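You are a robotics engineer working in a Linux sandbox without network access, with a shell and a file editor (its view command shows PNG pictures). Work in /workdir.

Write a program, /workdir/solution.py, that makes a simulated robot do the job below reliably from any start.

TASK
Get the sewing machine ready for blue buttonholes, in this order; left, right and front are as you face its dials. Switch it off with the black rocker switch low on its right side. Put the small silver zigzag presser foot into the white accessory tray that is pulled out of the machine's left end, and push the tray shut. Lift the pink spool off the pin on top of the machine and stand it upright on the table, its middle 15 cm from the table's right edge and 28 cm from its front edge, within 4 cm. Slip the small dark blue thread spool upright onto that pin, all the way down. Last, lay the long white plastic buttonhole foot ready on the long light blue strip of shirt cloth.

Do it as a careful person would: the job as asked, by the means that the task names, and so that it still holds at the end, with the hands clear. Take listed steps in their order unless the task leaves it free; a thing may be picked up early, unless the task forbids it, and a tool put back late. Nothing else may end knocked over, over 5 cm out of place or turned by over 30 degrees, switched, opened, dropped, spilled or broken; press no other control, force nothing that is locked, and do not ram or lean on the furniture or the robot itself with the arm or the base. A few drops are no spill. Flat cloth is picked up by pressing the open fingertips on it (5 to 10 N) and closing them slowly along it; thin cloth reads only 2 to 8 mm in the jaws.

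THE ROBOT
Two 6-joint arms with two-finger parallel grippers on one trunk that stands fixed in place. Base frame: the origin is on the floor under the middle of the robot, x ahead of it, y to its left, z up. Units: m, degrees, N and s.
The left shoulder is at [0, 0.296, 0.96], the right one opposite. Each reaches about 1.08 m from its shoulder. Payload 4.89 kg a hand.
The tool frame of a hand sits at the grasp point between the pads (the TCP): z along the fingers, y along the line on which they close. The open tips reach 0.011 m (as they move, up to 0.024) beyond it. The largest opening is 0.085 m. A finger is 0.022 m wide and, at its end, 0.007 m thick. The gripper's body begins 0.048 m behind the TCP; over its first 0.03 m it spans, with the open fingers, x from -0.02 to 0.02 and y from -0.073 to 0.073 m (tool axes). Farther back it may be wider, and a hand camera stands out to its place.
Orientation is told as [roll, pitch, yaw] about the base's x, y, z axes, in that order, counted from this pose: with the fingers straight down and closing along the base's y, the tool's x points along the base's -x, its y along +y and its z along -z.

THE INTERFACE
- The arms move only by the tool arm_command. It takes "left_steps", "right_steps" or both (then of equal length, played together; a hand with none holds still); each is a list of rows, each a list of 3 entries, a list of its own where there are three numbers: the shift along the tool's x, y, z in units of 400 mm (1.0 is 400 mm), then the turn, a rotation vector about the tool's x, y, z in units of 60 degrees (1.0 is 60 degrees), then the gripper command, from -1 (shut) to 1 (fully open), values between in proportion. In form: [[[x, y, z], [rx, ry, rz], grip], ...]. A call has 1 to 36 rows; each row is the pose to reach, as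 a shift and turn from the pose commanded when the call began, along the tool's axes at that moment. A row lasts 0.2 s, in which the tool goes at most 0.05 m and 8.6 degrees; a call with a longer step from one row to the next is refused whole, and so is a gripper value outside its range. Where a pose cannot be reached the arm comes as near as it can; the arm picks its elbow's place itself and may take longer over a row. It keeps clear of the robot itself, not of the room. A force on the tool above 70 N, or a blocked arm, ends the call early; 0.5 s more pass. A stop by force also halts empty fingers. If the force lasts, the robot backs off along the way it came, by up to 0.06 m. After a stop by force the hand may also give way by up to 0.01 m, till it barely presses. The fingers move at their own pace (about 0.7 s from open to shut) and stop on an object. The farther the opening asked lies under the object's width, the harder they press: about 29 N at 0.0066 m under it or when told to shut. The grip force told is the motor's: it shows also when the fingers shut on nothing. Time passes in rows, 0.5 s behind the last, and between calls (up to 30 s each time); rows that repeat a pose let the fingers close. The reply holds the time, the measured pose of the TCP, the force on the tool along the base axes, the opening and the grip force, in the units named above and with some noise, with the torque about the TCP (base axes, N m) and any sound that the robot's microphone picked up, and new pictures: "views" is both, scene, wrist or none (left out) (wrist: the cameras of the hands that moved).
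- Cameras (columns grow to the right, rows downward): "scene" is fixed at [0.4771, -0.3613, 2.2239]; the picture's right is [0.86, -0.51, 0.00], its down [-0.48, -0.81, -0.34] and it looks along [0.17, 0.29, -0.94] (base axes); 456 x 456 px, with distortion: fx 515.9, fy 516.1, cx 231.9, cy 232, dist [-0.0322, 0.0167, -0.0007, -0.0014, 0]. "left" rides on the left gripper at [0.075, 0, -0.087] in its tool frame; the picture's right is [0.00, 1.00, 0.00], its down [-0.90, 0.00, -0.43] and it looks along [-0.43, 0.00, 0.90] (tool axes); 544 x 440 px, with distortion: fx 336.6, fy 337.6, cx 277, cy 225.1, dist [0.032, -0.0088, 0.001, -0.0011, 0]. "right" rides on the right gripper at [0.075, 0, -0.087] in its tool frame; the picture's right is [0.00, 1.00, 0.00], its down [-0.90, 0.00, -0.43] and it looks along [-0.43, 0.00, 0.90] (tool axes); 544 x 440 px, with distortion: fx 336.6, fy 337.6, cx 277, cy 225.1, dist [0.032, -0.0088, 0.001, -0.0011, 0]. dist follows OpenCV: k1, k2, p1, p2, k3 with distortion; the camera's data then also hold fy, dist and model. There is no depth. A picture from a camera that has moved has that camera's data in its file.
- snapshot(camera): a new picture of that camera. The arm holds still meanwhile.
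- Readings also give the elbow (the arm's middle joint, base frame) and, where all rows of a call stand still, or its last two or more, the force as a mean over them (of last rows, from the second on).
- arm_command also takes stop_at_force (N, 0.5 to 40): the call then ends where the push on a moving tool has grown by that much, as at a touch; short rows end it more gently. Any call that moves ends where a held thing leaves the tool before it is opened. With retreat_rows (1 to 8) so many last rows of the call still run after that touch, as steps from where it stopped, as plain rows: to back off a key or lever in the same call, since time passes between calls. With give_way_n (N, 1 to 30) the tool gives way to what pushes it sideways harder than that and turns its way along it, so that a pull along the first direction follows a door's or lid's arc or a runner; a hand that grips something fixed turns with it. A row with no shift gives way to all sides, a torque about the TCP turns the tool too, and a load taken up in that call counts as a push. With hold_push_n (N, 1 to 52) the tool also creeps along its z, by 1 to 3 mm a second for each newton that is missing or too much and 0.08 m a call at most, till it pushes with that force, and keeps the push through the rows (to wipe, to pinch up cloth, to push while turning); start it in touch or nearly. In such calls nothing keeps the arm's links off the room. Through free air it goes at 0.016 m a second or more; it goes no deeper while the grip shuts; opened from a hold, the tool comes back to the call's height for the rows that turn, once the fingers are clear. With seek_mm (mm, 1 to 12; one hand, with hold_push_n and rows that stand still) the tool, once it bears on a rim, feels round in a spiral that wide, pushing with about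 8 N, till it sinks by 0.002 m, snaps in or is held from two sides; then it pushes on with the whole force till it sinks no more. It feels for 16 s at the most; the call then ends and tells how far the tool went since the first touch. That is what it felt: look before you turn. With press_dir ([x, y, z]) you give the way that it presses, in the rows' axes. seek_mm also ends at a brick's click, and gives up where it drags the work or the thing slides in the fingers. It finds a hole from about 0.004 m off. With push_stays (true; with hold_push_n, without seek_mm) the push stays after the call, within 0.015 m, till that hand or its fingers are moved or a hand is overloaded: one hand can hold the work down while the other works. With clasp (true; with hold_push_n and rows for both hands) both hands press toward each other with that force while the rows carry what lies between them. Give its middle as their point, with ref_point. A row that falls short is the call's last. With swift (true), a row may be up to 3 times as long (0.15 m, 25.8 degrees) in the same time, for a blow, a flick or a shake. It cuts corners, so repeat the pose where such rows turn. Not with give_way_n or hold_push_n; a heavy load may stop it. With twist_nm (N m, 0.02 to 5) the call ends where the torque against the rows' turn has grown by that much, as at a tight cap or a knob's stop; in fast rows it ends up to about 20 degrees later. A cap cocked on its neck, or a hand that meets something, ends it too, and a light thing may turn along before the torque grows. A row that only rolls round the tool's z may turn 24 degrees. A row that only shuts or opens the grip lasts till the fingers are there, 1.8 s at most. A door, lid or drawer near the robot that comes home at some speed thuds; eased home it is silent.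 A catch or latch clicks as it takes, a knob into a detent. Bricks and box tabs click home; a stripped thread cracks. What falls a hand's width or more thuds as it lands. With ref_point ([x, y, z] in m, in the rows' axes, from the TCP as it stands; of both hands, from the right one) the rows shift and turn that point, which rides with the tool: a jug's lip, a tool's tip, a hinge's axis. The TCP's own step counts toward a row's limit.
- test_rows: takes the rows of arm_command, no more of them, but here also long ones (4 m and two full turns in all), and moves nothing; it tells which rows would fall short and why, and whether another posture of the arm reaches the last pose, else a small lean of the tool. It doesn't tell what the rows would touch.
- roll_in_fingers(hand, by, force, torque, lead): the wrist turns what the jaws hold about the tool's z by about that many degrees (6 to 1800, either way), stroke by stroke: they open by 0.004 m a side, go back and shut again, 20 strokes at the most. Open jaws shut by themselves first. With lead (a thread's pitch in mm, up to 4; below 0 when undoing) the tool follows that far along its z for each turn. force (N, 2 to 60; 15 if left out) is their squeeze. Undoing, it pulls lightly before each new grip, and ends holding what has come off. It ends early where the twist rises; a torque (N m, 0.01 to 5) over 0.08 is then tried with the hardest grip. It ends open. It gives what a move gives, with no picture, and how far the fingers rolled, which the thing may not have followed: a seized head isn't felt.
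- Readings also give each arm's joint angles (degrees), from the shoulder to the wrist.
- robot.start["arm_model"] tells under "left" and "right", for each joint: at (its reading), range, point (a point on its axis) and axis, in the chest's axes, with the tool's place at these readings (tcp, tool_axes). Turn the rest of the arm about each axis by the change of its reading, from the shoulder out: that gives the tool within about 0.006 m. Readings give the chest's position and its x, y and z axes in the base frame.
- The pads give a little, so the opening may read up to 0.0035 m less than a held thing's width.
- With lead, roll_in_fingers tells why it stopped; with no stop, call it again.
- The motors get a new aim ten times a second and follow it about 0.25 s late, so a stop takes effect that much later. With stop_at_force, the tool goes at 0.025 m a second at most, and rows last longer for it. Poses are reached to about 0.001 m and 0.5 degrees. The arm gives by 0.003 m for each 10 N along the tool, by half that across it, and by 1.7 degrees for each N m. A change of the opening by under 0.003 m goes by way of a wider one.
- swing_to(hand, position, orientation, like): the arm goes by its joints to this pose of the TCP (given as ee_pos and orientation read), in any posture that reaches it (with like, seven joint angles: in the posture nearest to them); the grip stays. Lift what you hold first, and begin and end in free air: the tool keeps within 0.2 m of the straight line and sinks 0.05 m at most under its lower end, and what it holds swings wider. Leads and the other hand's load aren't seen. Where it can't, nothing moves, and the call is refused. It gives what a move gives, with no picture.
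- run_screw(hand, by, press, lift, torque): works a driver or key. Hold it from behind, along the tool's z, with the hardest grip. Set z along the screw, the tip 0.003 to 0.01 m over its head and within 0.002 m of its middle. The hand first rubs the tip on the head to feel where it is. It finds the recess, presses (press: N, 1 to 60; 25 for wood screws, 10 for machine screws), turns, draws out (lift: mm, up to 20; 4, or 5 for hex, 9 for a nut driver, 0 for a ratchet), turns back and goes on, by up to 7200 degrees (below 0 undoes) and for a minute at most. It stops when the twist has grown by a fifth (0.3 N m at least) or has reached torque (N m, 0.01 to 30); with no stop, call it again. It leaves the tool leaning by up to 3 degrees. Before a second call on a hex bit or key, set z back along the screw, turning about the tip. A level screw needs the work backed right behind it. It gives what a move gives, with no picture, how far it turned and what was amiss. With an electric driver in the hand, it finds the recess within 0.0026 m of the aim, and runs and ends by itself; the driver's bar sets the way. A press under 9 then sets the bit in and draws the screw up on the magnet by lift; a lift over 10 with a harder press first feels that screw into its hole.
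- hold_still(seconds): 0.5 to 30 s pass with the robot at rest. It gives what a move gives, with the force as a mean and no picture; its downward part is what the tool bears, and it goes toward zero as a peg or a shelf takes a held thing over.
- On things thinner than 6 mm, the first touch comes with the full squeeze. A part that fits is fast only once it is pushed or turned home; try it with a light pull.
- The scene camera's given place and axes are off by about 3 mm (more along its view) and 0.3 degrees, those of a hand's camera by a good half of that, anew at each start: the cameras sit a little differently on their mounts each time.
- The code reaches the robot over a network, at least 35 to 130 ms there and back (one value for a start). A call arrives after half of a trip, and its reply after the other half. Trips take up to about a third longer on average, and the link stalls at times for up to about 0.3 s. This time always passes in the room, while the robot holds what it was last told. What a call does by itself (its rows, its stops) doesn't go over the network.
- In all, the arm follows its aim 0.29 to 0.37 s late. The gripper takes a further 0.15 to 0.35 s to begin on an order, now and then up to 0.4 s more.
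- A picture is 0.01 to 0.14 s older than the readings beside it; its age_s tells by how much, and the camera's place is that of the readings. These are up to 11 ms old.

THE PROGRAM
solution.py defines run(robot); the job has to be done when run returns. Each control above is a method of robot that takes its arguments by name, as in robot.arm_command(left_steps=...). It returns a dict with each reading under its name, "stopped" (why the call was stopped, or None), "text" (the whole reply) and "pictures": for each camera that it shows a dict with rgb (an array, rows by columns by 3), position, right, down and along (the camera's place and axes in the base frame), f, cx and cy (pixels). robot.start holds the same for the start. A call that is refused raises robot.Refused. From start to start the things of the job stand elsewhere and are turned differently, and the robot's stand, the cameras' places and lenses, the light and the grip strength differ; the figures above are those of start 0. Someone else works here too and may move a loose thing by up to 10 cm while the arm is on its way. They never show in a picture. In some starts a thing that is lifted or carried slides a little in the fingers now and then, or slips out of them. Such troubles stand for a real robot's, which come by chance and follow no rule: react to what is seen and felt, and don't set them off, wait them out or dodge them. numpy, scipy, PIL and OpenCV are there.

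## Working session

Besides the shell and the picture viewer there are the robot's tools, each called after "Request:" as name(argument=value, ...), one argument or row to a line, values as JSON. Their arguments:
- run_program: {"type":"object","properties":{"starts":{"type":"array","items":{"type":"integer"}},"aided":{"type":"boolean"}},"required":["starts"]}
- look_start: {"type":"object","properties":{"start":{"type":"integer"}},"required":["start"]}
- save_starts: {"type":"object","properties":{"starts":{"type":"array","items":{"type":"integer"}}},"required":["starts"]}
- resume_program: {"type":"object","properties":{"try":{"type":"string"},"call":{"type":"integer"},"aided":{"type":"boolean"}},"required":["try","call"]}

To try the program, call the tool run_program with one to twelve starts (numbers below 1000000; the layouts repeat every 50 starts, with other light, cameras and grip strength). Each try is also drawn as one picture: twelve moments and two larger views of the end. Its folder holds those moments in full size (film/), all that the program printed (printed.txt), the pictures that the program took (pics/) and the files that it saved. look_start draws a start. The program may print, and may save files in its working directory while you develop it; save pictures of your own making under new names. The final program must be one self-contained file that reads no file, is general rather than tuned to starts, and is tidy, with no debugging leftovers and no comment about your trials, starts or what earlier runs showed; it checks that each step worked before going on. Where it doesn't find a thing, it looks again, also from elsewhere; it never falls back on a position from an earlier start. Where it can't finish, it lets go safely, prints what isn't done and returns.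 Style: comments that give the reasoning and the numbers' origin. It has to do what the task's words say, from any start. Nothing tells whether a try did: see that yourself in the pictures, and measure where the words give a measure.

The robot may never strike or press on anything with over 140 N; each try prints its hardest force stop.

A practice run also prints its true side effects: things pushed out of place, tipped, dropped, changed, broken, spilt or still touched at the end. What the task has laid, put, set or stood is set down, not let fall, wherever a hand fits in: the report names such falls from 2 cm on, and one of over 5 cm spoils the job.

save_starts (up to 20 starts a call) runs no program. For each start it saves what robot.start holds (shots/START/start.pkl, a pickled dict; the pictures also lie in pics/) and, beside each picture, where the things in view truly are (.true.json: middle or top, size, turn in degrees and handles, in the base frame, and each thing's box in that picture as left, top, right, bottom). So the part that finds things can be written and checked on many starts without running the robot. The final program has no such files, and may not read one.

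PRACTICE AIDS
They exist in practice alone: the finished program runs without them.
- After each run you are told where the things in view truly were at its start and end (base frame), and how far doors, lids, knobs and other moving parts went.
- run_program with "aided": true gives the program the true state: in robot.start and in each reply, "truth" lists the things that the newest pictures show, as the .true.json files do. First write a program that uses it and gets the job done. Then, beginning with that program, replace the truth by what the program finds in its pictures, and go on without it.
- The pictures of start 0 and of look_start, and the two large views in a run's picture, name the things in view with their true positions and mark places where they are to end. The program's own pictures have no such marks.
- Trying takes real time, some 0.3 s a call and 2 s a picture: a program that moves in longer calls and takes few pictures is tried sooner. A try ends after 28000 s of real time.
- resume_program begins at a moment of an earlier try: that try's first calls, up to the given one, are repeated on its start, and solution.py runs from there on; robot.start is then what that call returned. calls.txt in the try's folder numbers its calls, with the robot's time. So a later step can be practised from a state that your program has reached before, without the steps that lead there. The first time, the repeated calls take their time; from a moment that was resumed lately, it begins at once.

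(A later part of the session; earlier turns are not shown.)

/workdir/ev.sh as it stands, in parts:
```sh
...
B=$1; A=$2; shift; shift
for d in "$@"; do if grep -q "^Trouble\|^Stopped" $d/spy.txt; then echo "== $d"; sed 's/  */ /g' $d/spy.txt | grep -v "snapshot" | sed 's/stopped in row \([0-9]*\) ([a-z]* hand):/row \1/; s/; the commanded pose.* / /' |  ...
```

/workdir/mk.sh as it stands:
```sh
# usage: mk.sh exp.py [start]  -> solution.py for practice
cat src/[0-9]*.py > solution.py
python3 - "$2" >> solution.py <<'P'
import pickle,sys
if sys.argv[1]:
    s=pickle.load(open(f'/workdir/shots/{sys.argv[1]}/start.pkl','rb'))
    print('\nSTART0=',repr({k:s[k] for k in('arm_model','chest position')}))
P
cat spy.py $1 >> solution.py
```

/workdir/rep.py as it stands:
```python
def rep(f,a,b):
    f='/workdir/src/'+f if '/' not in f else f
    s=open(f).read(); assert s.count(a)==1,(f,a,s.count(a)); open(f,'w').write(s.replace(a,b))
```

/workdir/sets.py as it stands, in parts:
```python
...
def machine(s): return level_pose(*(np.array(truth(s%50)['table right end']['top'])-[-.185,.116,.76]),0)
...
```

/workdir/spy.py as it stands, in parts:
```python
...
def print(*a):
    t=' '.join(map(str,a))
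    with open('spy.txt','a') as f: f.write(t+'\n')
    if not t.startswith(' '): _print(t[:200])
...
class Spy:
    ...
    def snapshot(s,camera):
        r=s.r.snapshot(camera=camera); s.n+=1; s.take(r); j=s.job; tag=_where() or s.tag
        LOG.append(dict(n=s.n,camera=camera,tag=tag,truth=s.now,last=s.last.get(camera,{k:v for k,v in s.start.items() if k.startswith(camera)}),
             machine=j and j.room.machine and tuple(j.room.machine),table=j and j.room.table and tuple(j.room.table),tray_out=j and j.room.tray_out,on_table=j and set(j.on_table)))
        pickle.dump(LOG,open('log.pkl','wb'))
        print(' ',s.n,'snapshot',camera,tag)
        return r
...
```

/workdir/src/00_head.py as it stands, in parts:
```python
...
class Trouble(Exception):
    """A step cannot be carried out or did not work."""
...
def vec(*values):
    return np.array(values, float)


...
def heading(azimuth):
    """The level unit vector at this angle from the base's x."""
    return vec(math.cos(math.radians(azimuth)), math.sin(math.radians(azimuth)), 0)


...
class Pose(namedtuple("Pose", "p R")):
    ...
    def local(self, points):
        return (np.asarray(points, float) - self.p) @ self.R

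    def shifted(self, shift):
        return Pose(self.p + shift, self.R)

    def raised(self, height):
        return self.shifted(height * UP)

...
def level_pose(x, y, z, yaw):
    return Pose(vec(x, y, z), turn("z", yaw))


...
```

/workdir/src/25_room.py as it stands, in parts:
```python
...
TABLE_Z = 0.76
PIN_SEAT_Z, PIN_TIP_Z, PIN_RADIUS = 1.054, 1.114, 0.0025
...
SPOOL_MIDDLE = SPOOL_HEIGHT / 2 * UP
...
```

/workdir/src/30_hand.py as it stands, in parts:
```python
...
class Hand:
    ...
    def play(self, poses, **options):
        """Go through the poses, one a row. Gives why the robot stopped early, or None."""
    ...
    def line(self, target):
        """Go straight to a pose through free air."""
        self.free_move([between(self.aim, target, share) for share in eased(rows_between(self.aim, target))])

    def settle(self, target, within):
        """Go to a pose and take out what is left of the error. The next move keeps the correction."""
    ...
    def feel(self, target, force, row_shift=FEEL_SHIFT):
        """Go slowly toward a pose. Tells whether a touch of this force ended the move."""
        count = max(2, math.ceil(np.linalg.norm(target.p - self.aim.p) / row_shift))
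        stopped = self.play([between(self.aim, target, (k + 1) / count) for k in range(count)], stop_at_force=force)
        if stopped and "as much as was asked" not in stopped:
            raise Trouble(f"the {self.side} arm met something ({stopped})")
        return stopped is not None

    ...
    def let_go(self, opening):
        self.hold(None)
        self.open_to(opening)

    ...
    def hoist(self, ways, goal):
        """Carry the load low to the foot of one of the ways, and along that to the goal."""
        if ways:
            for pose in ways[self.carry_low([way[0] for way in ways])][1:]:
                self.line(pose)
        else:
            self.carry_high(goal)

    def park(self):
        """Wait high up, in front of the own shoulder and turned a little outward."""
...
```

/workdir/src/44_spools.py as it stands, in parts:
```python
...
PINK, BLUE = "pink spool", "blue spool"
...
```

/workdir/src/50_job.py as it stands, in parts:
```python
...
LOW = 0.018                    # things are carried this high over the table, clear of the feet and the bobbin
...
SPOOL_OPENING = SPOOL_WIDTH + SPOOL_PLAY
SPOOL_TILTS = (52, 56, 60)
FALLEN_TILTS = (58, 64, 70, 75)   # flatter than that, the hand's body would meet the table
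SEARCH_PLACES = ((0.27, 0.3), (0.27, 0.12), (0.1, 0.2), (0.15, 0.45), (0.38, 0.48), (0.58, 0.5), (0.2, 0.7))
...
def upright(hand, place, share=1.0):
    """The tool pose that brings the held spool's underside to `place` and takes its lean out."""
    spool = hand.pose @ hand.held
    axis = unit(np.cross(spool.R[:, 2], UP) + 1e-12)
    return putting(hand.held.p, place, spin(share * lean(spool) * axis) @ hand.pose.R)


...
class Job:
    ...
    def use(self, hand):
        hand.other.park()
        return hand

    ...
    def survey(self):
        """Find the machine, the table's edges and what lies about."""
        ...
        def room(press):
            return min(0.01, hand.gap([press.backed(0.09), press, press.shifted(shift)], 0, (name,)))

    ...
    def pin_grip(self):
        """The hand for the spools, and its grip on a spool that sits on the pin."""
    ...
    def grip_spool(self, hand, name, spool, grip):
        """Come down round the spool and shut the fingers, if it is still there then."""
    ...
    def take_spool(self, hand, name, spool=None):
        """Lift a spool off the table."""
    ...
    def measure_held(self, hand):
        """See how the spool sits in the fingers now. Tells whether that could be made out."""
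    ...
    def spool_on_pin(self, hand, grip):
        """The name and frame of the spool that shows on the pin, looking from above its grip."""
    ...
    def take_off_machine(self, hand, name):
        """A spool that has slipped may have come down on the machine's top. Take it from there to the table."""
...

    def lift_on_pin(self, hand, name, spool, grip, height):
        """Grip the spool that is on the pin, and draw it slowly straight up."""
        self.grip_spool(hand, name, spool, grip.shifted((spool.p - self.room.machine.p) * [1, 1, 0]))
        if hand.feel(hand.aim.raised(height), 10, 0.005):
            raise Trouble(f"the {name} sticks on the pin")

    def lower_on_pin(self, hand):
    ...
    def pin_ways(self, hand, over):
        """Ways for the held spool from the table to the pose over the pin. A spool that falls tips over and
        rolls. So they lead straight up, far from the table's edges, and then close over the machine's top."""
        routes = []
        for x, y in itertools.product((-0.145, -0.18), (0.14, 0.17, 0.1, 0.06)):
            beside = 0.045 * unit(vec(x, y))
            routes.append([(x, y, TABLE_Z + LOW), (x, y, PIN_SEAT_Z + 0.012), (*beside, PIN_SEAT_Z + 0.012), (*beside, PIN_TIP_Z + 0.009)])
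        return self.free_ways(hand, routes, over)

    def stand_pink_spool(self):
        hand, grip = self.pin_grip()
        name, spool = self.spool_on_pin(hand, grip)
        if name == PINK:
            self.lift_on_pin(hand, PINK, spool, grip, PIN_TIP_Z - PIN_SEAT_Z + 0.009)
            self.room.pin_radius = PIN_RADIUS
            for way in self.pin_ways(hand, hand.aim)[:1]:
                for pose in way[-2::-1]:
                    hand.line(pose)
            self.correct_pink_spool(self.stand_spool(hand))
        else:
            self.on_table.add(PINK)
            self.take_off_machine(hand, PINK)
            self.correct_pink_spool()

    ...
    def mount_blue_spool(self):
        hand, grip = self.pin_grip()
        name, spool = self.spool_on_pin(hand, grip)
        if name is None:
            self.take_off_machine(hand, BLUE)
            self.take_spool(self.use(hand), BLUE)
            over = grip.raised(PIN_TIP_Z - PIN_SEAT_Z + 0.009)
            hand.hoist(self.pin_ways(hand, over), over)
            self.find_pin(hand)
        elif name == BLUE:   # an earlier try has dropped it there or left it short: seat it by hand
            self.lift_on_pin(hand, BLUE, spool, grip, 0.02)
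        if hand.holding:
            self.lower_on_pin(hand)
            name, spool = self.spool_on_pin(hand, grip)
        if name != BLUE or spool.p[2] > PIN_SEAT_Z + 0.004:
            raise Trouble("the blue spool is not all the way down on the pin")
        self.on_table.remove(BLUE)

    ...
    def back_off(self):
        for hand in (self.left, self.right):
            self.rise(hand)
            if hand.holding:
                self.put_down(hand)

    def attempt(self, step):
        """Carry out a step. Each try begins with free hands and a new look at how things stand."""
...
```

```bash
cd /workdir && for d in runs/034_start141 runs/034_start149 runs/034_start153; do echo "== $d"; sed 's/  */ /g' $d/spy.txt | grep -v "^ [0-9]* snapshot" | sed 's/stopped in row \([0-9]*\) ([a-z]* hand):/row \1/; s/; the commanded pose.* / /' | cut -c1-170 > /tmp/x.txt; n=$(grep -n -m1 "^Trouble" /tmp/x.txt | cut -d: -f1); sed -n "$((n-9)),$((n))p" /tmp/x.txt; tail -n +$n /tmp/x.txt | grep -m2 "= note"; done
```

```text
== runs/034_start141
 149 310.7 l 8 [0.5843, 0.1388, 0.9513] [0.0, 20.0, 29.9] F [-0.3, 0.0, 0.8] w 0.0849 find
 = note butt [0.5603 0.1255] -161 | clot - | pink [0.5942 0.0195] -0 1.6s
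 152 315.5 l 6 [0.5494, 0.1221, 0.8535] [0.0, 0.0, 18.8] F [0.2, 0.2, 0.7] w 0.0849 take_foot
 = note butt [0.5583 0.1245] -161 | clot - | pink [0.5933 0.0197] -0 1.5s
 154 318.6 l 1 [0.5494, 0.1221, 0.8536] [0.0, 0.0, 18.8] F [-0.7, 0.3, -0.5] w 0.0345 take_foot
 155 319.8 l 3 [0.5473, 0.1214, 0.7973] [0.0, 0.0, 18.8] F [-0.3, 0.3, -0.7] w 0.0345 take_foot
 156 322.9 l 15 stop=2.5 [0.5481, 0.1209, 0.783] [0.0, 0.0, 18.8] F [0.8, 0.5, 0.0] w 0.0345 TOUCH take_foot
 157 324.1 l 1 [0.548, 0.1209, 0.7843] [0.0, 0.0, 18.8] F [-0.4, -0.8, 2.5] w 0.0163 take_foot
 158 325.6 l 1 [0.5485, 0.1205, 0.784] [0.0, 0.0, 18.8] F [-0.5, -0.5, 2.9] w 0.0001 take_foot
Trouble: the fingers missed the buttonhole foot.
 = note butt [0.5509 0.2206] 163 | clot [0.3822 0.0654] 86 | pink [0.5922 0.0191] -0 1.6s
 = note butt [0.5529 0.2209] 163 | clot - | pink - 1.8s
== runs/034_start149
 = note blue - | butt [0.5343 0.1677] -95 | clot - | zigz [0.4204 0.2383] 50 2.4s
 39 79.8 l 7 [0.4225, 0.2416, 0.8538] [-0.1, 0.3, 49.9] F [-0.2, 0.0, 0.2] w 0.0851 take_foot
 = note blue - | butt - | clot - | zigz [0.421 0.2384] 51 2.3s
 41 83.8 l 1 [0.4225, 0.2415, 0.8538] [-0.2, 0.3, 49.9] F [0.0, 0.2, 0.3] w 0.0306 take_foot
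 42 85.0 l 3 [0.4225, 0.2416, 0.798] [0.1, -0.1, 51.4] F [-0.2, -0.4, 0.0] w 0.0306 take_foot
 43 86.1 l 2 [0.4245, 0.2424, 0.7992] [0.0, -0.2, 51.4] F [-0.4, 0.2, 0.1] w 0.0306 take_foot
 44 89.2 l 16 stop=2.5 [0.4245, 0.2424, 0.7834] [0.0, -0.1, 51.4] F [0.2, -0.1, -0.2] w 0.0306 TOUCH take_foot
 45 90.5 l 1 [0.4242, 0.2423, 0.7844] [0.0, -0.1, 51.4] F [-0.5, 0.1, 2.7] w 0.0125 take_foot
 46 92.3 l 1 [0.4241, 0.2423, 0.784] [0.0, 0.0, 51.4] F [-0.5, 1.1, 1.4] w 0.0002 take_foot
Trouble: the fingers missed the zigzag foot.
 = note blue - | butt [0.5333 0.1676] -95 | clot - | zigz [0.4786 0.2431] 49 2.1s
 = note blue - | butt [0.5343 0.1685] -95 | clot - | zigz [0.4786 0.2431] 49 2.1s
== runs/034_start153
 36 80.2 l 9 [0.6108, 0.3899, 0.9513] [-0.1, 19.9, 89.9] F [0.1, 0.2, 0.8] w 0.0855 find
 = note blue - | butt [0.6934 0.3058] -76 | clot - | zigz [0.6108 0.3598] 73 2.5s
 39 86.1 l 6 [0.6126, 0.3639, 0.8538] [0.0, 0.0, 73.0] F [0.6, -0.9, 0.2] w 0.0855 take_foot
 = note blue - | butt [0.6924 0.3058] -77 | clot - | zigz [0.6108 0.3593] 74 2.0s
 41 90.0 l 1 [0.6126, 0.3639, 0.8538] [0.1, -0.1, 73.0] F [0.8, -0.4, 0.1] w 0.0301 take_foot
 42 91.4 l 3 [0.6126, 0.3644, 0.7991] [-0.3, 0.0, 73.9] F [0.5, 0.4, 0.0] w 0.0301 take_foot
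 43 94.7 l 16 stop=2.5 [0.6129, 0.3644, 0.7838] [0.2, 0.0, 73.9] F [0.9, 0.3, -0.1] w 0.0301 TOUCH take_foot
 44 96.1 l 1 [0.6125, 0.3641, 0.7843] [0.1, 0.0, 73.9] F [0.6, -0.8, 3.2] w 0.0122 take_foot
 45 97.8 l 1 [0.6122, 0.364, 0.784] [0.0, 0.0, 73.9] F [-1.1, -0.5, 2.4] w 0.0 take_foot
Trouble: the fingers missed the zigzag foot.
 = note blue - | butt [0.6934 0.3058] -76 | clot - | zigz [0.6306 0.4317] 81 2.3s
 = note blue - | butt - | clot - | zigz [0.6308 0.4315] 81 2.1s
```

```bash
cd /workdir && cp -r src src_bak_0620 && python3 - <<'E'
from rep import rep
rep('50_job.py','''    def lift_on_pin(self, hand, name, spool, grip, height):
        """Grip the spool that is on the pin, and draw it slowly straight up."""
        self.grip_spool(hand, name, spool, grip.shifted((spool.p - self.room.machine.p) * [1, 1, 0]))
        if hand.feel(hand.aim.raised(height), 10, 0.005):
            raise Trouble(f"the {name} sticks on the pin")
''','''    def grip_on_pin(self, hand, name, spool, grip):
        self.grip_spool(hand, name, spool, grip.shifted((spool.p - self.room.machine.p) * [1, 1, 0]))
        self.room.pin_radius = PIN_RADIUS

    def lift_on_pin(self, hand, end):
        """Draw the held spool slowly straight up."""
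        if hand.feel(end, 10, 0.005):
            raise Trouble(f"the {hand.holding} sticks on the pin")
''')
rep('50_job.py','''            self.lift_on_pin(hand, PINK, spool, grip, PIN_TIP_Z - PIN_SEAT_Z + 0.009)
            self.room.pin_radius = PIN_RADIUS
            for way in self.pin_ways(hand, hand.aim)[:1]:
''','''            self.grip_on_pin(hand, PINK, spool, grip)
            over = hand.aim.raised(OVER_PIN)
            ways = self.pin_ways(hand, over)
            self.lift_on_pin(hand, over)
            for way in ways[:1]:
''')
rep('50_job.py','''            over = grip.raised(PIN_TIP_Z - PIN_SEAT_Z + 0.009)
''','''            over = grip.raised(OVER_PIN)
''')
rep('50_job.py','''            self.lift_on_pin(hand, BLUE, spool, grip, 0.02)
''','''            self.grip_on_pin(hand, BLUE, spool, grip)
            self.lift_on_pin(hand, hand.aim.raised(0.02))
''')
rep('50_job.py','''            routes.append([(x, y, TABLE_Z + LOW), (x, y, PIN_SEAT_Z + 0.012), (*beside, PIN_SEAT_Z + 0.012), (*beside, PIN_TIP_Z + 0.009)])
''','''            routes.append([(x, y, TABLE_Z + LOW), (x, y, PIN_SEAT_Z + 0.012),
                           (*beside, PIN_SEAT_Z + 0.012), (*beside, PIN_SEAT_Z + OVER_PIN)])
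''')
rep('50_job.py','''SPOOL_TILTS = (52, 56, 60)
''','''OVER_PIN = PIN_TIP_Z - PIN_SEAT_Z + 0.009   # the lift that takes a spool clear of the pin
SPOOL_TILTS = (52, 56, 60)
''')
E
cat src/[0-9]*.py | awk 'length>128{print NR": "length": "$0}' | cut -c1-200; sed 's/  */ /g' runs/032_start118/spy.txt | grep -v "^ [0-9]* snapshot" | cut -c1-170 | grep -A22 "^Trouble" | grep "=\|Trouble"
```

```text
1098: 129:     fit = fit_outline([(thread_tint(picture, name), 0.08, outline)], np.zeros(5), [0.005, 0.003, 5, 0.06, 0.02], [10, 5, 3], 1.5)
1166: 129:                               + [edge((s * 0.0155, -0.007, 0.002), (s * 0.0155, 0.007, 0.002), (-s, 0, 0), 10) for s in (-1, 1)])
1249: 132:         return cv2.remap(cv2.GaussianBlur(np.float32(channel), (0, 0), 0.45 * max(fine, 1)), pixels, None, cv2.INTER_LINEAR) * shown
1547: 129:             rocker = find_rocker(hand.look(machine(SWITCH_OFF - [0, 0.03, 0]), 0.2, machine.R @ unit(vec(-1, -1, 0.7))), machine)
1572: 129:         options = [(putting(tips, foot([along, 0, 0]), tool_axes(0, foot.yaw + flip)), rank + 10 * (name == ZIGZAG and flip > 0))
1599: 129:             if min(gaps) < min(gaps[0] - 0.001, 0.005) or gaps[-1] < 0.02 or not self.foot_grip(hand, name, foot.shifted(shift)):
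1663: 130:         points = machine(grid(np.linspace(-0.08, 0.02, 4), np.linspace(max(end - 0.12, 0.25), end + 0.02, 5), TRAY_TOP_Z + 0.003))
Trouble: the blue spool slipped out of the fingers.
 143 288.2 r 12 stop=2.5 [0.9303, 0.005, 1.1036] [0.0, 34.8, 179.9] F [0.9, -0.3, 0.4] w 0.0462 grip_from_above
 149 302.5 r 20 stop=2.5 [0.6538, -0.0203, 0.8109] [-0.1, 34.8, 179.9] F [-0.3, 0.1, 0.9] w 0.0284 TOUCH lay_aside
 = note blue [ 0.6591 -0.0211] 0 | butt [0.7514 0.1572] 4 | clot - | pink [0.7357 0.0491] 0 1.5s
Trouble: the buttonhole foot slipped out of the fingers.
 = note butt [0.6906 0.1398] -25 | clot [0.5324 0.113 ] 86 | pink [0.7338 0.0484] 0 1.2s
 = note butt [0.6905 0.1408] -25 | clot - | pink [0.7344 0.0491] 0 1.4s
 = note butt [0.6915 0.1408] -25 | clot - | pink [0.7346 0.0494] 0 1.7s
 222 468.5 l 16 stop=2.5 [0.7018, 0.1356, 0.783] [0.0, -0.1, -24.6] F [0.0, 0.5, 0.5] w 0.0351 TOUCH take_foot
Trouble: the buttonhole foot slipped out of the fingers.
 = note butt [0.6047 0.1202] -58 | clot [0.5325 0.1138] 86 | pink - 1.7s
 = note butt [0.6047 0.1202] -58 | clot - | pink - 1.7s
 = note butt [0.6047 0.1212] -58 | clot - | pink [0.734 0.0499] 0 1.5s
 240 499.9 l 16 stop=2.5 [0.6106, 0.1116, 0.783] [0.0, 0.1, -57.8] F [0.4, 0.5, -0.1] w 0.0347 TOUCH take_foot
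 246 510.8 l 18 stop=2.5 [0.5315, 0.0943, 0.785] [0.2, 0.0, -93.7] F [-0.1, 0.3, 2.1] w 0.0211 TOUCH lay_foot
```

```bash
cd /workdir && cat e8.py e9.py e10.py | head -120
```

```text
def topple(j,h,rng):
    """practice only: lay the held spool down at a random place and direction"""
    name=h.holding
    for up in (.009,.012,.016,.022):
      for _ in range(150):
        mid=level_pose(*j.room.table([rng.uniform(.15,.37),rng.uniform(.08,.42),TABLE_Z]),rng.uniform(0,360))
        end=(lying(mid)@h.held.inverse()).raised(up)
        if j.room.gap(spool_balls(lying(mid)),NO_LOAD)>.003 and h.gap([end,end.raised(.08)],.036)>.001:
            held=h.held
            try: h.travel(end.raised(.08))
            except Unreachable: continue
            except Slipped: j.seen[name]=mid; return
            h.hold(None); h.line(end); h.let_go(.05); h.line(end.raised(.08)); j.seen[name]=mid; print(' TOPPLED',name,up,mid.p.round(3),round(mid.yaw)); return
    print('no place to topple'); j.stand_spool(h)
def run(robot):
    r=Spy(robot); j=Job(r); j.survey(); rng=np.random.default_rng(int(j.room.machine.p[0]*1e5))
    def tilts(): r.snapshot(camera='scene'); print('tilts',[t['tilt'] for t in r.now if t['name']=='thread spool'])
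    j.attempt(j.shut_tray)
    j.attempt(j.stand_pink_spool)
    h,g=j.pin_grip()
    for k in range(3):
        j.attempt(lambda:j.take_spool(j.use(h),BLUE)); tilts(); topple(j,h,rng)
    j.attempt(j.mount_blue_spool); tilts()
    j.attempt(j.correct_pink_spool)
def put_on_top(j,h,rng,lie):
    """practice only: set the held spool on the machine's top"""
    name=h.holding
    for up in (.003,.009,.012,.016,.022):
      for _ in range(300):
        mid=level_pose(*j.room.machine([rng.uniform(-.06,.012),rng.uniform(-.05,.1),PIN_SEAT_Z]),rng.uniform(0,360))
        sp=lying(mid) if lie else mid
        if lie: sp=sp@level_pose(0,0,0,rng.choice([0,0,rng.uniform(-60,60)]))
        end=(sp@h.held.inverse()).raised(up)
        if j.room.gap(spool_balls(sp.raised(.01)),NO_LOAD)>.003 and h.gap([end,end.raised(.08)],.046)>.001:
            try: h.travel(end.raised(.08))
            except Unreachable: continue
            h.hold(None); h.line(end); h.let_go(.046); h.line(end.raised(.08)); j.seen[name]=level_pose(*mid.p[:2],TABLE_Z,0); j.fallen.add(name); print(' PUT',name,lie,up,mid.p.round(3),round(mid.yaw)); return
    print('no place'); j.stand_spool(h)
_f=find_on_machine
def find_on_machine(p,m,n):
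    v=_f(p,m,n); print('   = on_machine',v and (v(SPOOL_MIDDLE).round(4),round(lean(v)),round(azimuth_of(v.R[:,2]))),[(t['centre'],t.get('tilt')) for t in SPY[0].now or [] if t['name']=='thread spool' and t['centre'][2]>1]); return v
SPY=[]
def run(robot):
    r=Spy(robot); SPY.append(r); j=Job(r); j.survey(); rng=np.random.default_rng(int(j.room.machine.p[0]*1e5))
    j.attempt(j.shut_tray)
    j.attempt(j.stand_pink_spool)
    h,g=j.pin_grip(); j.spool_on_pin(h,g)
    for k in range(4):
        name=(BLUE,PINK)[k//2]
        j.attempt(lambda:j.take_spool(j.use(h),name)); put_on_top(j,h,rng,k%2)
        j.attempt(lambda:j.take_off_machine(j.use(h),name))
        print('round',k,'fallen',j.fallen)
    j.attempt(j.correct_pink_spool)
# practice only: let things go in mid-carry, to try the recovery
DROP=[ZIGZAG,PINK,BLUE]
_ac=Spy.arm_command
def arm_command(s,**k):
    side='left' if 'left_steps' in k else 'right'; h=getattr(s.job,side); rows=k[side+'_steps']
    if h.holding in DROP and len(rows)>=8 and 'stop_at_force' not in k and _where().split('/')[0] in('stow_zigzag_foot','stand_pink_spool','mount_blue_spool'):
        DROP.remove(h.holding); rng=np.random.default_rng(int(s.job.room.machine.p[0]*1e7)+len(DROP)); at=int(rng.integers(0,len(rows)-1))
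        wide=2*(h.opening+.008)/WIDEST-1
        print('DROP',h.holding,at,'of',len(rows))
        _ac(s,**{side+'_steps':[[a,b,g if i<at else wide] for i,(a,b,g) in enumerate(rows[:at+4])]})
        r=dict(_ac(s,**{side+'_steps':[[[0,0,0],[0,0,0],-1]]})); r['stopped']='the held thing left the tool'
        s.snapshot(camera='scene'); M=s.job.room.machine
        print('   LANDED',[(t['name'][:6],M.local(t['centre']).round(3).tolist(),t.get('tilt')) for t in s.now or [] if t['name'] in('thread spool','zigzag presser foot')])
        return r
    return _ac(s,**k)
Spy.arm_command=arm_command
```

```bash
cd /workdir && cat > e11.py <<'E'
# practice only: let a spool go just off the pin's tip, and see where it ends
def run(robot):
    r=Spy(robot); j=Job(r); j.survey(); M=j.room.machine; rng=np.random.default_rng(int(M.p[0]*1e7))
    j.attempt(j.shut_tray)
    h,g=j.pin_grip(); gone=[]
    def spools():
        out=[]
        r.snapshot(camera='scene'); out+=[(M.local(t['centre']),t.get('tilt')) for t in r.now or [] if t['name']=='thread spool']
        return out
    def drop(name):
        az=[136,180][rng.integers(2)]; off=rng.uniform(.003,.016)
        over=upright(h,M([0,0,PIN_TIP_Z+.009]))
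        h.settle(over.shifted(off*heading(az)),.001); h.let_go(.05); h.play([h.aim]*10); h.line(h.aim.raised(.05)); h.park()
        now=[s for s in spools() if all(np.linalg.norm(s[0]-o)>.01 for o in gone+others)]
        p,t=now[0] if now else (vec(9,9,9),None)
        kind='unseen' if not now else 'pin' if np.hypot(*p[:2])<.004 else 'top' if p[2]>1.05 else 'floor' if p[2]<.5 else 'behind' if p[0]>.02 else 'table' if p[2]<.8 else 'odd'
        print('DROP',az,round(off*1000),kind,p.round(3).tolist(),t)
        j.fallen.add(name); j.on_table.add(name); j.seen[name]=level_pose(*M(p)[:2],TABLE_Z,0); j.room.things.pop(name,None)
        return kind,p
    def fetch(name,kind):
        j.use(h)
        if kind=='pin':
            n,s=j.spool_on_pin(h,g); j.grip_on_pin(h,name,s,g); j.lift_on_pin(h,h.aim.raised(OVER_PIN)); return
        if kind=='top': j.take_off_machine(h,name)
        j.take_spool(j.use(h),name); over=g.raised(OVER_PIN); h.hoist(j.pin_ways(h,over),over); j.measure_held(h)
    for name,kind in((PINK,'pin'),(BLUE,'table')):
        others=[M.local(j.seen[BLUE](SPOOL_MIDDLE))] if name==PINK else []
        for k in range(4):
            try: fetch(name,kind); kind,p=drop(name)
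            except Trouble as t:
                print('FAILED',t); j.back_off(); return
            if kind not in('pin','top','table'): j.on_table.discard(name); break
        gone.append(p)
        if kind in('pin','top'): return
E
bash mk.sh e11.py
```

```text
(no output)
```

Request:
run_program(
  starts=[2,4,5,6,7,41,44,45],
  aided=true,
)

```text
start 2: the program ran to its end; ended at 397 s after 200 calls; force stops 0; side effects: spool pink tipped; picture: runs/035_start2/film.png
truly, at the start (base frame, m): power switch middle [0.774, -0.049, 0.818], turned to 12.0 degrees (shut -12.0, open 12.0); zigzag presser foot middle [0.495, 0.269, 0.763], turned 3.0 degrees; accessory tray top [0.779, 0.312, 0.782], turned -90.0 degrees; accessory tray middle [0.771, 0.354, 0.812], slid to 0.1 (shut 0.0, open 0.1); thread spool middle [0.82, 0.024, 1.081], turned -59.0 degrees; table right end top [0.635, 0.14, 0.76], turned -90.0 degrees; thread spool middle [0.505, 0.044, 0.787], turned -83.0 degrees; spool pin top [0.82, 0.024, 1.054], turned -90.0 degrees; white buttonhole foot middle [0.621, 0.221, 0.764], turned 106.0 degrees; shirt placket strip middle [0.382, 0.165, 0.761]; thread tension dial middle [0.734, 0.163, 1.008], turned to -0.0 degrees (shut -50.0, open 50.0); reverse key middle [0.737, 0.225, 0.972], slid to -0.0 (shut 0.0, open 0.003); start and stop key middle [0.737, 0.225, 0.946], slid to -0.0 (shut 0.0, open 0.003); stitch dial middle [0.731, 0.004, 1.0], turned to -60.0 degrees (shut -100.0, open 100.0); winder spindle middle [0.776, -0.006, 1.06], turned to -0.0 degrees (shut 0.0, open 360.0); bobbin winder middle [0.776, 0.001, 1.056], slid to 0.0 (shut 0.0, open 0.01)
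truly, at the end (base frame, m): power switch middle [0.774, -0.049, 0.818], turned to 12.0 degrees (shut -12.0, open 12.0); zigzag presser foot middle [0.495, 0.269, 0.763], turned 3.0 degrees; accessory tray middle [0.771, 0.254, 0.812], slid to 0.0 (shut 0.0, open 0.1); thread spool middle [0.64, 0.052, 0.775], turned -84.0 degrees; table right end top [0.635, 0.14, 0.76], turned -90.0 degrees; spool pin top [0.82, 0.024, 1.054], turned -90.0 degrees; white buttonhole foot middle [0.621, 0.221, 0.764], turned 106.0 degrees; shirt placket strip middle [0.382, 0.165, 0.761]; speed slider middle [0.733, 0.004, 0.867], slid to -0.0 (shut -0.015, open 0.015); stitch length dial middle [0.731, 0.004, 0.928], turned to 45.0 degrees (shut -90.0, open 90.0); stitch dial middle [0.731, 0.004, 1.0], turned to -60.0 degrees (shut -100.0, open 100.0); button guide plate middle [0.568, 0.207, 0.763], slid to 0.012 (shut 0.012, open 0.028); sewing machine middle [0.792, 0.13, 0.937], turned -90.0 degrees; presser foot lever middle [0.775, 0.123, 0.939], turned to 0.8 degrees (shut 0.0, open 55.0); buttonhole foot carriage middle [0.645, 0.23, 0.762], slid to -0.0 (shut 0.0, open 0.034); thread tension dial middle [0.734, 0.163, 1.008], turned to -0.0 degrees (shut -50.0, open 50.0)
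truly, parts that move: power switch turns from -12 (shut) to 12 (open) degrees: 12 at the start, 12 to 12 on the way, 12 at the end; accessory tray slides from 0 (shut) to 100 (open) mm: 100 at the start, -0 to 100 on the way, 0 at the end; thread tension dial turns from -50 (shut) to 50 (open) degrees: -0 at the start, -0 to -0 on the way, -0 at the end; reverse key slides from 0 (shut) to 3 (open) mm: -0 at the start, -0 to -0 on the way, -0 at the end; start and stop key slides from 0 (shut) to 3 (open) mm: -0 at the start, -0 to -0 on the way, -0 at the end; stitch dial turns from -100 (shut) to 100 (open) degrees: -60 at the start, -60 to -60 on the way, -60 at the end; winder spindle turns from 0 (shut) to 360 (open) degrees: -0 at the start, -0 to 1.8 on the way, 1.8 at the end; bobbin winder slides from 0 (shut) to 10 (open) mm: 0 at the start, 0 to 0 on the way, 0 at the end
DROP 180 11 top [-0.018, 0.007, 1.081] 5
DROP 180 5 top [-0.03, 0.012, 1.08] 0
DROP 136 5 top [-0.035, 0.034, 1.068] 90
FAILED the pink spool slipped out of the fingers

start 4: the program ran to its end; ended at 1188 s after 561 calls; force stops 0; side effects: spool pink tipped; spool blue tipped; spool pink was dropped, not set down; spool blue was dropped, not set down; thread spool was let fall 6 cm into its place; picture: runs/035_start4/film.png
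truly, at the start (base frame, m): power switch middle [0.774, -0.099, 0.818], turned to 12.0 degrees (shut -12.0, open 12.0); zigzag presser foot middle [0.469, 0.261, 0.763], turned 127.0 degrees; accessory tray top [0.779, 0.262, 0.782], turned -90.0 degrees; accessory tray middle [0.771, 0.304, 0.812], slid to 0.1 (shut 0.0, open 0.1); thread spool middle [0.82, -0.026, 1.081], turned -59.0 degrees; table right end top [0.635, 0.09, 0.76], turned -90.0 degrees; thread spool middle [0.535, 0.048, 0.787], turned -60.0 degrees; spool pin top [0.82, -0.026, 1.054], turned -90.0 degrees; white buttonhole foot middle [0.61, 0.138, 0.764], turned 129.0 degrees; shirt placket strip middle [0.382, 0.115, 0.761]; stitch dial middle [0.731, -0.046, 1.0], turned to -60.0 degrees (shut -100.0, open 100.0); winder spindle middle [0.776, -0.056, 1.06], turned to -0.0 degrees (shut 0.0, open 360.0); bobbin winder middle [0.776, -0.049, 1.056], slid to 0.0 (shut 0.0, open 0.01)
truly, at the end (base frame, m): power switch middle [0.774, -0.099, 0.818], turned to 12.0 degrees (shut -12.0, open 12.0); zigzag presser foot middle [0.469, 0.261, 0.763], turned 127.0 degrees; accessory tray middle [0.771, 0.204, 0.812], slid to 0.0 (shut 0.0, open 0.1); thread spool middle [0.956, -0.012, 0.776], turned -72.0 degrees; table right end top [0.635, 0.09, 0.76], turned -90.0 degrees; thread spool middle [0.784, -0.004, 1.068], turned -138.0 degrees; spool pin top [0.82, -0.026, 1.054], turned -90.0 degrees; white buttonhole foot middle [0.61, 0.138, 0.764], turned 129.0 degrees; shirt placket strip middle [0.382, 0.115, 0.761]
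truly, parts that move: power switch turns from -12 (shut) to 12 (open) degrees: 12 at the start, 12 to 12 on the way, 12 at the end; accessory tray slides from 0 (shut) to 100 (open) mm: 100 at the start, -0 to 100 on the way, 0 at the end; stitch dial turns from -100 (shut) to 100 (open) degrees: -60 at the start, -60 to -60 on the way, -60 at the end; winder spindle turns from 0 (shut) to 360 (open) degrees: -0 at the start, -0 to 20.3 on the way, 20.3 at the end; bobbin winder slides from 0 (shut) to 10 (open) mm: 0 at the start, 0 to 0 on the way, 0 at the end; thread tension dial turns from -50 (shut) to 50 (open) degrees: -0 at the start, -0 to -0 on the way, 0 at the end; reverse key slides from 0 (shut) to 3 (open) mm: -0 at the start, -0 to -0 on the way, -0 at the end; hand wheel turns from 0 (shut) to 360 (open) degrees: 0 at the start, 0 to 0 on the way, 0 at the end
DROP 136 12 top [-0.004, 0.059, 1.068] 90
DROP 136 5 top [-0.033, 0.012, 1.068] 91
DROP 136 5 top [-0.028, 0.02, 1.068] 91
DROP 180 10 behind [0.136, 0.014, 0.776] 90
DROP 136 16 top [-0.044, 0.033, 1.068] 90
DROP 180 16 top [-0.011, 0.145, 1.067] 90
DROP 136 7 top [-0.013, 0.079, 1.068] 90
DROP 136 11 top [-0.036, 0.022, 1.068] 91

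start 5: the program ran to its end; ended at 597 s after 290 calls; force stops 0; side effects: spool pink tipped; spool pink was dropped, not set down; thread spool was let fall 6 cm into its place; picture: runs/035_start5/film.png
truly, at the start (base frame, m): power switch middle [0.774, -0.049, 0.818], turned to 12.0 degrees (shut -12.0, open 12.0); zigzag presser foot middle [0.646, 0.333, 0.763], turned 159.0 degrees; accessory tray top [0.779, 0.312, 0.782], turned -90.0 degrees; accessory tray middle [0.771, 0.354, 0.812], slid to 0.1 (shut 0.0, open 0.1); thread spool middle [0.82, 0.024, 1.081], turned -59.0 degrees; table right end top [0.635, 0.14, 0.76], turned -90.0 degrees; thread spool middle [0.515, 0.063, 0.787], turned 41.0 degrees; spool pin top [0.82, 0.024, 1.054], turned -90.0 degrees; white buttonhole foot middle [0.563, 0.222, 0.764], turned 97.0 degrees; shirt placket strip middle [0.382, 0.165, 0.761]
truly, at the end (base frame, m): power switch middle [0.774, -0.049, 0.818], turned to 12.0 degrees (shut -12.0, open 12.0); zigzag presser foot middle [0.646, 0.333, 0.763], turned 159.0 degrees; accessory tray middle [0.771, 0.254, 0.812], slid to 0.0 (shut 0.0, open 0.1); thread spool middle [0.794, 0.048, 1.068], turned -121.0 degrees; table right end top [0.635, 0.14, 0.76], turned -90.0 degrees; thread spool middle [0.515, 0.063, 0.787], turned 41.0 degrees; spool pin top [0.82, 0.024, 1.054], turned -90.0 degrees; white buttonhole foot middle [0.563, 0.222, 0.764], turned 97.0 degrees; shirt placket strip middle [0.382, 0.165, 0.761]
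truly, parts that move: power switch turns from -12 (shut) to 12 (open) degrees: 12 at the start, 12 to 12 on the way, 12 at the end; accessory tray slides from 0 (shut) to 100 (open) mm: 100 at the start, -0 to 100 on the way, 0 at the end; thread tension dial turns from -50 (shut) to 50 (open) degrees: -0 at the start, -0 to -0 on the way, -0 at the end; reverse key slides from 0 (shut) to 3 (open) mm: -0 at the start, -0 to -0 on the way, -0 at the end; start and stop key slides from 0 (shut) to 3 (open) mm: -0 at the start, -0 to -0 on the way, -0 at the end; winder spindle turns from 0 (shut) to 360 (open) degrees: -0 at the start, -0 to -0 on the way, -0 at the end; bobbin winder slides from 0 (shut) to 10 (open) mm: 0 at the start, 0 to 0 on the way, 0 at the end; stitch dial turns from -100 (shut) to 100 (open) degrees: -60 at the start, -60 to -60 on the way, -60 at the end
DROP 136 7 top [-0.036, 0.03, 1.068] 90
DROP 136 4 top [-0.02, 0.036, 1.068] 91
DROP 136 4 top [-0.028, 0.037, 1.068] 90
DROP 136 6 top [-0.026, 0.024, 1.068] 91

start 6: the program ran to its end; ended at 530 s after 273 calls; force stops 0; side effects: spool pink tipped; spool pink was dropped, not set down; thread spool was let fall 7 cm into its place; picture: runs/035_start6/film.png
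truly, at the start (base frame, m): power switch middle [0.724, -0.099, 0.818], turned to 12.0 degrees (shut -12.0, open 12.0); zigzag presser foot middle [0.48, 0.175, 0.763], turned 61.0 degrees; accessory tray top [0.729, 0.262, 0.782], turned -90.0 degrees; accessory tray middle [0.721, 0.304, 0.812], slid to 0.1 (shut 0.0, open 0.1); thread spool middle [0.77, -0.026, 1.081], turned -59.0 degrees; table right end top [0.585, 0.09, 0.76], turned -90.0 degrees; thread spool middle [0.444, 0.013, 0.787], turned 25.0 degrees; spool pin top [0.77, -0.026, 1.054], turned -90.0 degrees; white buttonhole foot middle [0.51, 0.114, 0.764], turned 106.0 degrees; shirt placket strip middle [0.332, 0.115, 0.761]; thread tension dial middle [0.684, 0.113, 1.008], turned to -0.0 degrees (shut -50.0, open 50.0); winder spindle middle [0.726, -0.056, 1.06], turned to -0.0 degrees (shut 0.0, open 360.0); bobbin winder middle [0.726, -0.049, 1.056], slid to 0.0 (shut 0.0, open 0.01); stitch dial middle [0.681, -0.046, 1.0], turned to -60.0 degrees (shut -100.0, open 100.0); reverse key middle [0.687, 0.175, 0.972], slid to -0.0 (shut 0.0, open 0.003); start and stop key middle [0.687, 0.175, 0.946], slid to -0.0 (shut 0.0, open 0.003)
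truly, at the end (base frame, m): power switch middle [0.724, -0.099, 0.818], turned to 12.0 degrees (shut -12.0, open 12.0); zigzag presser foot middle [0.48, 0.175, 0.763], turned 61.0 degrees; accessory tray middle [0.721, 0.204, 0.812], slid to 0.0 (shut 0.0, open 0.1); thread spool middle [0.767, 0.095, 1.068], turned -116.0 degrees; table right end top [0.585, 0.09, 0.76], turned -90.0 degrees; thread spool middle [0.444, 0.013, 0.787], turned 25.0 degrees; spool pin top [0.77, -0.026, 1.054], turned -90.0 degrees; white buttonhole foot middle [0.51, 0.114, 0.764], turned 106.0 degrees; shirt placket strip middle [0.332, 0.115, 0.761]; reverse key middle [0.687, 0.175, 0.972], slid to -0.0 (shut 0.0, open 0.003); start and stop key middle [0.687, 0.175, 0.946], slid to -0.0 (shut 0.0, open 0.003); thread tension dial middle [0.684, 0.113, 1.008], turned to -0.0 degrees (shut -50.0, open 50.0)
truly, parts that move: power switch turns from -12 (shut) to 12 (open) degrees: 12 at the start, 12 to 12 on the way, 12 at the end; accessory tray slides from 0 (shut) to 100 (open) mm: 100 at the start, -0 to 100 on the way, 0 at the end; thread tension dial turns from -50 (shut) to 50 (open) degrees: -0 at the start, -0 to -0 on the way, -0 at the end; winder spindle turns from 0 (shut) to 360 (open) degrees: -0 at the start, -0 to -0 on the way, -0 at the end; bobbin winder slides from 0 (shut) to 10 (open) mm: 0 at the start, 0 to 0 on the way, 0 at the end; stitch dial turns from -100 (shut) to 100 (open) degrees: -60 at the start, -60 to -60 on the way, -60 at the end; reverse key slides from 0 (shut) to 3 (open) mm: -0 at the start, -0 to -0 on the way, -0 at the end; start and stop key slides from 0 (shut) to 3 (open) mm: -0 at the start, -0 to -0 on the way, -0 at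 the end
DROP 136 7 top [-0.022, 0.031, 1.068] 91
DROP 180 11 top [0.012, 0.083, 1.067] 89
DROP 136 8 top [-0.046, 0.026, 1.068] 90
DROP 180 8 top [-0.003, 0.121, 1.068] 91

start 7: the program ran to its end; ended at 195 s after 92 calls; force stops 0; side effects: spool pink tipped; picture: runs/035_start7/film.png
truly, at the start (base frame, m): power switch middle [0.824, -0.099, 0.818], turned to 12.0 degrees (shut -12.0, open 12.0); zigzag presser foot middle [0.656, 0.227, 0.763], turned 4.0 degrees; accessory tray top [0.829, 0.262, 0.782], turned -90.0 degrees; accessory tray middle [0.821, 0.304, 0.812], slid to 0.1 (shut 0.0, open 0.1); thread spool middle [0.87, -0.026, 1.081], turned -59.0 degrees; table right end top [0.685, 0.09, 0.76], turned -90.0 degrees; thread spool middle [0.663, -0.01, 0.787], turned -163.0 degrees; white buttonhole foot middle [0.634, 0.146, 0.764], turned -139.0 degrees; shirt placket strip middle [0.432, 0.115, 0.761]
truly, at the end (base frame, m): zigzag presser foot middle [0.656, 0.227, 0.763], turned 4.0 degrees; accessory tray top [0.829, 0.162, 0.782], turned -90.0 degrees; accessory tray middle [0.821, 0.204, 0.812], slid to 0.0 (shut 0.0, open 0.1); thread spool middle [0.633, 0.053, 0.775], turned -149.0 degrees; table right end top [0.685, 0.09, 0.76], turned -90.0 degrees; thread spool middle [0.663, -0.01, 0.787], turned -163.0 degrees; spool pin top [0.87, -0.026, 1.054], turned -90.0 degrees; white buttonhole foot middle [0.634, 0.146, 0.764], turned -139.0 degrees; shirt placket strip middle [0.432, 0.115, 0.761]; button guide plate middle [0.669, 0.103, 0.763], slid to 0.012 (shut 0.012, open 0.028); buttonhole foot carriage middle [0.616, 0.164, 0.762], slid to -0.0 (shut 0.0, open 0.034); speed slider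 middle [0.783, -0.046, 0.867], slid to -0.0 (shut -0.015, open 0.015); stitch length dial middle [0.781, -0.046, 0.928], turned to 45.0 degrees (shut -90.0, open 90.0); stitch dial middle [0.781, -0.046, 1.0], turned to -60.0 degrees (shut -100.0, open 100.0); thread tension dial middle [0.784, 0.113, 1.008], turned to -0.0 degrees (shut -50.0, open 50.0); sewing machine middle [0.842, 0.08, 0.937], turned -90.0 degrees
truly, parts that move: power switch turns from -12 (shut) to 12 (open) degrees: 12 at the start, 12 to 12 on the way, 12 at the end; accessory tray slides from 0 (shut) to 100 (open) mm: 100 at the start, -0 to 100 on the way, 0 at the end; winder spindle turns from 0 (shut) to 360 (open) degrees: -0 at the start, -0 to -0 on the way, -0 at the end; bobbin winder slides from 0 (shut) to 10 (open) mm: 0 at the start, 0 to 0 on the way, 0 at the end; stitch dial turns from -100 (shut) to 100 (open) degrees: -60 at the start, -60 to -60 on the way, -60 at the end; thread tension dial turns from -50 (shut) to 50 (open) degrees: -0 at the start, -0 to -0 on the way, -0 at the end; hand wheel turns from 0 (shut) to 360 (open) degrees: 0 at the start, 0 to 0 on the way, 0 at the end; stitch length dial turns from -90 (shut) to 90 (open) degrees: 45 at the start, 45 to 45 on the way, 45 at the end
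DROP 136 6 top [-0.028, 0.034, 1.068] 90
FAILED the fingers missed the pink spool

start 41: the program ran to its end; ended at 622 s after 304 calls; force stops 0; side effects: spool pink tipped; spool pink was dropped, not set down; thread spool was let fall 7 cm into its place; picture: runs/035_start41/film.png
truly, at the start (base frame, m): zigzag presser foot middle [0.513, 0.206, 0.763], turned -141.0 degrees; accessory tray top [0.779, 0.212, 0.782], turned -90.0 degrees; accessory tray middle [0.771, 0.254, 0.812], slid to 0.1 (shut 0.0, open 0.1); thread spool middle [0.82, -0.076, 1.081], turned -59.0 degrees; table right end top [0.635, 0.04, 0.76], turned -90.0 degrees; thread spool middle [0.533, -0.023, 0.787], turned -137.0 degrees; spool pin top [0.82, -0.076, 1.054], turned -90.0 degrees; white buttonhole foot middle [0.559, 0.126, 0.764], turned -71.0 degrees; shirt placket strip middle [0.382, 0.065, 0.761]
truly, at the end (base frame, m): power switch middle [0.774, -0.149, 0.818], turned to 12.0 degrees (shut -12.0, open 12.0); zigzag presser foot middle [0.513, 0.206, 0.763], turned -141.0 degrees; accessory tray middle [0.771, 0.154, 0.812], slid to 0.0 (shut 0.0, open 0.1); thread spool middle [0.81, 0.052, 1.068], turned 48.0 degrees; table right end top [0.635, 0.04, 0.76], turned -90.0 degrees; thread spool middle [0.533, -0.023, 0.787], turned -137.0 degrees; spool pin top [0.82, -0.076, 1.054], turned -90.0 degrees; white buttonhole foot middle [0.559, 0.126, 0.764], turned -71.0 degrees; shirt placket strip middle [0.382, 0.065, 0.761]
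truly, parts that move: accessory tray slides from 0 (shut) to 100 (open) mm: 100 at the start, -0 to 100 on the way, 0 at the end; reverse key slides from 0 (shut) to 3 (open) mm: -0 at the start, -0 to -0 on the way, -0 at the end; thread tension dial turns from -50 (shut) to 50 (open) degrees: -0 at the start, -0 to -0 on the way, 0 at the end; winder spindle turns from 0 (shut) to 360 (open) degrees: -0 at the start, -0 to -0 on the way, -0 at the end; bobbin winder slides from 0 (shut) to 10 (open) mm: 0 at the start, 0 to 0 on the way, 0 at the end; stitch dial turns from -100 (shut) to 100 (open) degrees: -60 at the start, -60 to -60 on the way, -60 at the end; power switch turns from -12 (shut) to 12 (open) degrees: 12 at the start, 12 to 12 on the way, 12 at the end; hand wheel turns from 0 (shut) to 360 (open) degrees: 0 at the start, 0 to 0 on the way, 0 at the end
DROP 180 13 top [-0.007, 0.124, 1.068] 92
DROP 180 11 top [-0.002, 0.119, 1.067] 90
DROP 180 14 top [0.005, 0.117, 1.067] 90
DROP 180 10 top [-0.009, 0.127, 1.068] 93

start 44: the program ran to its end; ended at 638 s after 314 calls; force stops 0; side effects: spool pink tipped; spool blue tipped; spool pink on the floor; spool pink was dropped, not set down; spool blue was dropped, not set down; picture: runs/035_start44/film.png
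truly, at the start (base frame, m): power switch middle [0.824, -0.049, 0.818], turned to 12.0 degrees (shut -12.0, open 12.0); zigzag presser foot middle [0.537, 0.233, 0.763], turned -80.0 degrees; accessory tray top [0.829, 0.312, 0.782], turned -90.0 degrees; accessory tray middle [0.821, 0.354, 0.812], slid to 0.1 (shut 0.0, open 0.1); thread spool middle [0.87, 0.024, 1.081], turned -59.0 degrees; table right end top [0.685, 0.14, 0.76], turned -90.0 degrees; thread spool middle [0.582, 0.076, 0.787], turned 86.0 degrees; spool pin top [0.87, 0.024, 1.054], turned -90.0 degrees; white buttonhole foot middle [0.616, 0.189, 0.764], turned 146.0 degrees; shirt placket strip middle [0.432, 0.165, 0.761]
truly, at the end (base frame, m): power switch middle [0.824, -0.049, 0.818], turned to 12.0 degrees (shut -12.0, open 12.0); zigzag presser foot middle [0.537, 0.233, 0.763], turned -80.0 degrees; accessory tray middle [0.821, 0.254, 0.812], slid to 0.0 (shut 0.0, open 0.1); table right end top [0.685, 0.14, 0.76], turned -90.0 degrees; thread spool middle [0.994, 0.259, 0.775], turned 76.0 degrees; spool pin top [0.87, 0.024, 1.054], turned -90.0 degrees; white buttonhole foot middle [0.616, 0.189, 0.764], turned 146.0 degrees; shirt placket strip middle [0.432, 0.165, 0.761]
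truly, parts that move: power switch turns from -12 (shut) to 12 (open) degrees: 12 at the start, 12 to 12 on the way, 12 at the end; accessory tray slides from 0 (shut) to 100 (open) mm: 100 at the start, -0 to 100 on the way, 0 at the end; thread tension dial turns from -50 (shut) to 50 (open) degrees: -0 at the start, -0 to -0 on the way, -0 at the end; winder spindle turns from 0 (shut) to 360 (open) degrees: -0 at the start, -0 to 67.4 on the way, 67.4 at the end; bobbin winder slides from 0 (shut) to 10 (open) mm: 0 at the start, 0 to 0 on the way, 0 at the end; stitch dial turns from -100 (shut) to 100 (open) degrees: -60 at the start, -60 to -60 on the way, -60 at the end; hand wheel turns from 0 (shut) to 360 (open) degrees: 0 at the start, 0 to 0 on the way, -0 at the end; stitch length dial turns from -90 (shut) to 90 (open) degrees: 45 at the start, 45 to 45 on the way, 45 at the end
DROP 136 16 top [-0.013, 0.055, 1.068] 90
DROP 180 10 top [-0.004, 0.081, 1.068] 90
DROP 136 15 floor [-0.997, 0.468, 0.015] 90
DROP 180 6 top [-0.038, 0.123, 1.068] 90
DROP 180 6 behind [0.124, 0.238, 0.775] 90

start 45: the program ran to its end; ended at 558 s after 280 calls; force stops 0; side effects: spool pink tipped; spool pink was dropped, not set down; thread spool was let fall 7 cm into its place; picture: runs/035_start45/film.png
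truly, at the start (base frame, m): power switch middle [0.774, -0.049, 0.818], turned to 12.0 degrees (shut -12.0, open 12.0); zigzag presser foot middle [0.483, 0.316, 0.763], turned -169.0 degrees; accessory tray top [0.779, 0.312, 0.782], turned -90.0 degrees; accessory tray middle [0.771, 0.354, 0.812], slid to 0.1 (shut 0.0, open 0.1); thread spool middle [0.82, 0.024, 1.081], turned -59.0 degrees; table right end top [0.635, 0.14, 0.76], turned -90.0 degrees; thread spool middle [0.51, 0.076, 0.787], turned -160.0 degrees; spool pin top [0.82, 0.024, 1.054], turned -90.0 degrees; white buttonhole foot middle [0.552, 0.192, 0.764], turned 103.0 degrees; shirt placket strip middle [0.382, 0.165, 0.761]; stitch dial middle [0.731, 0.004, 1.0], turned to -60.0 degrees (shut -100.0, open 100.0); winder spindle middle [0.776, -0.006, 1.06], turned to -0.0 degrees (shut 0.0, open 360.0)
truly, at the end (base frame, m): power switch middle [0.774, -0.049, 0.818], turned to 12.0 degrees (shut -12.0, open 12.0); zigzag presser foot middle [0.483, 0.316, 0.763], turned -169.0 degrees; accessory tray middle [0.771, 0.254, 0.812], slid to 0.0 (shut 0.0, open 0.1); thread spool middle [0.776, 0.06, 1.068], turned -148.0 degrees; table right end top [0.635, 0.14, 0.76], turned -90.0 degrees; thread spool middle [0.51, 0.076, 0.787], turned -160.0 degrees; spool pin top [0.82, 0.024, 1.054], turned -90.0 degrees; white buttonhole foot middle [0.552, 0.192, 0.764], turned 103.0 degrees; shirt placket strip middle [0.382, 0.165, 0.761]
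truly, parts that move: power switch turns from -12 (shut) to 12 (open) degrees: 12 at the start, 12 to 12 on the way, 12 at the end; accessory tray slides from 0 (shut) to 100 (open) mm: 100 at the start, -0 to 100 on the way, 0 at the end; stitch dial turns from -100 (shut) to 100 (open) degrees: -60 at the start, -60 to -60 on the way, -60 at the end; winder spindle turns from 0 (shut) to 360 (open) degrees: -0 at the start, -0 to 16.9 on the way, 16.9 at the end; thread tension dial turns from -50 (shut) to 50 (open) degrees: -0 at the start, -0 to -0 on the way, -0 at the end; reverse key slides from 0 (shut) to 3 (open) mm: -0 at the start, -0 to -0 on the way, -0 at the end; start and stop key slides from 0 (shut) to 3 (open) mm: -0 at the start, -0 to -0 on the way, -0 at the end; bobbin winder slides from 0 (shut) to 10 (open) mm: 0 at the start, 0 to 0 on the way, 0 at the end
DROP 136 4 top [-0.024, 0.018, 1.068] 91
DROP 136 12 top [-0.028, 0.027, 1.068] 91
DROP 136 12 top [-0.035, 0.021, 1.068] 91
DROP 180 15 top [-0.044, 0.036, 1.068] 90
```

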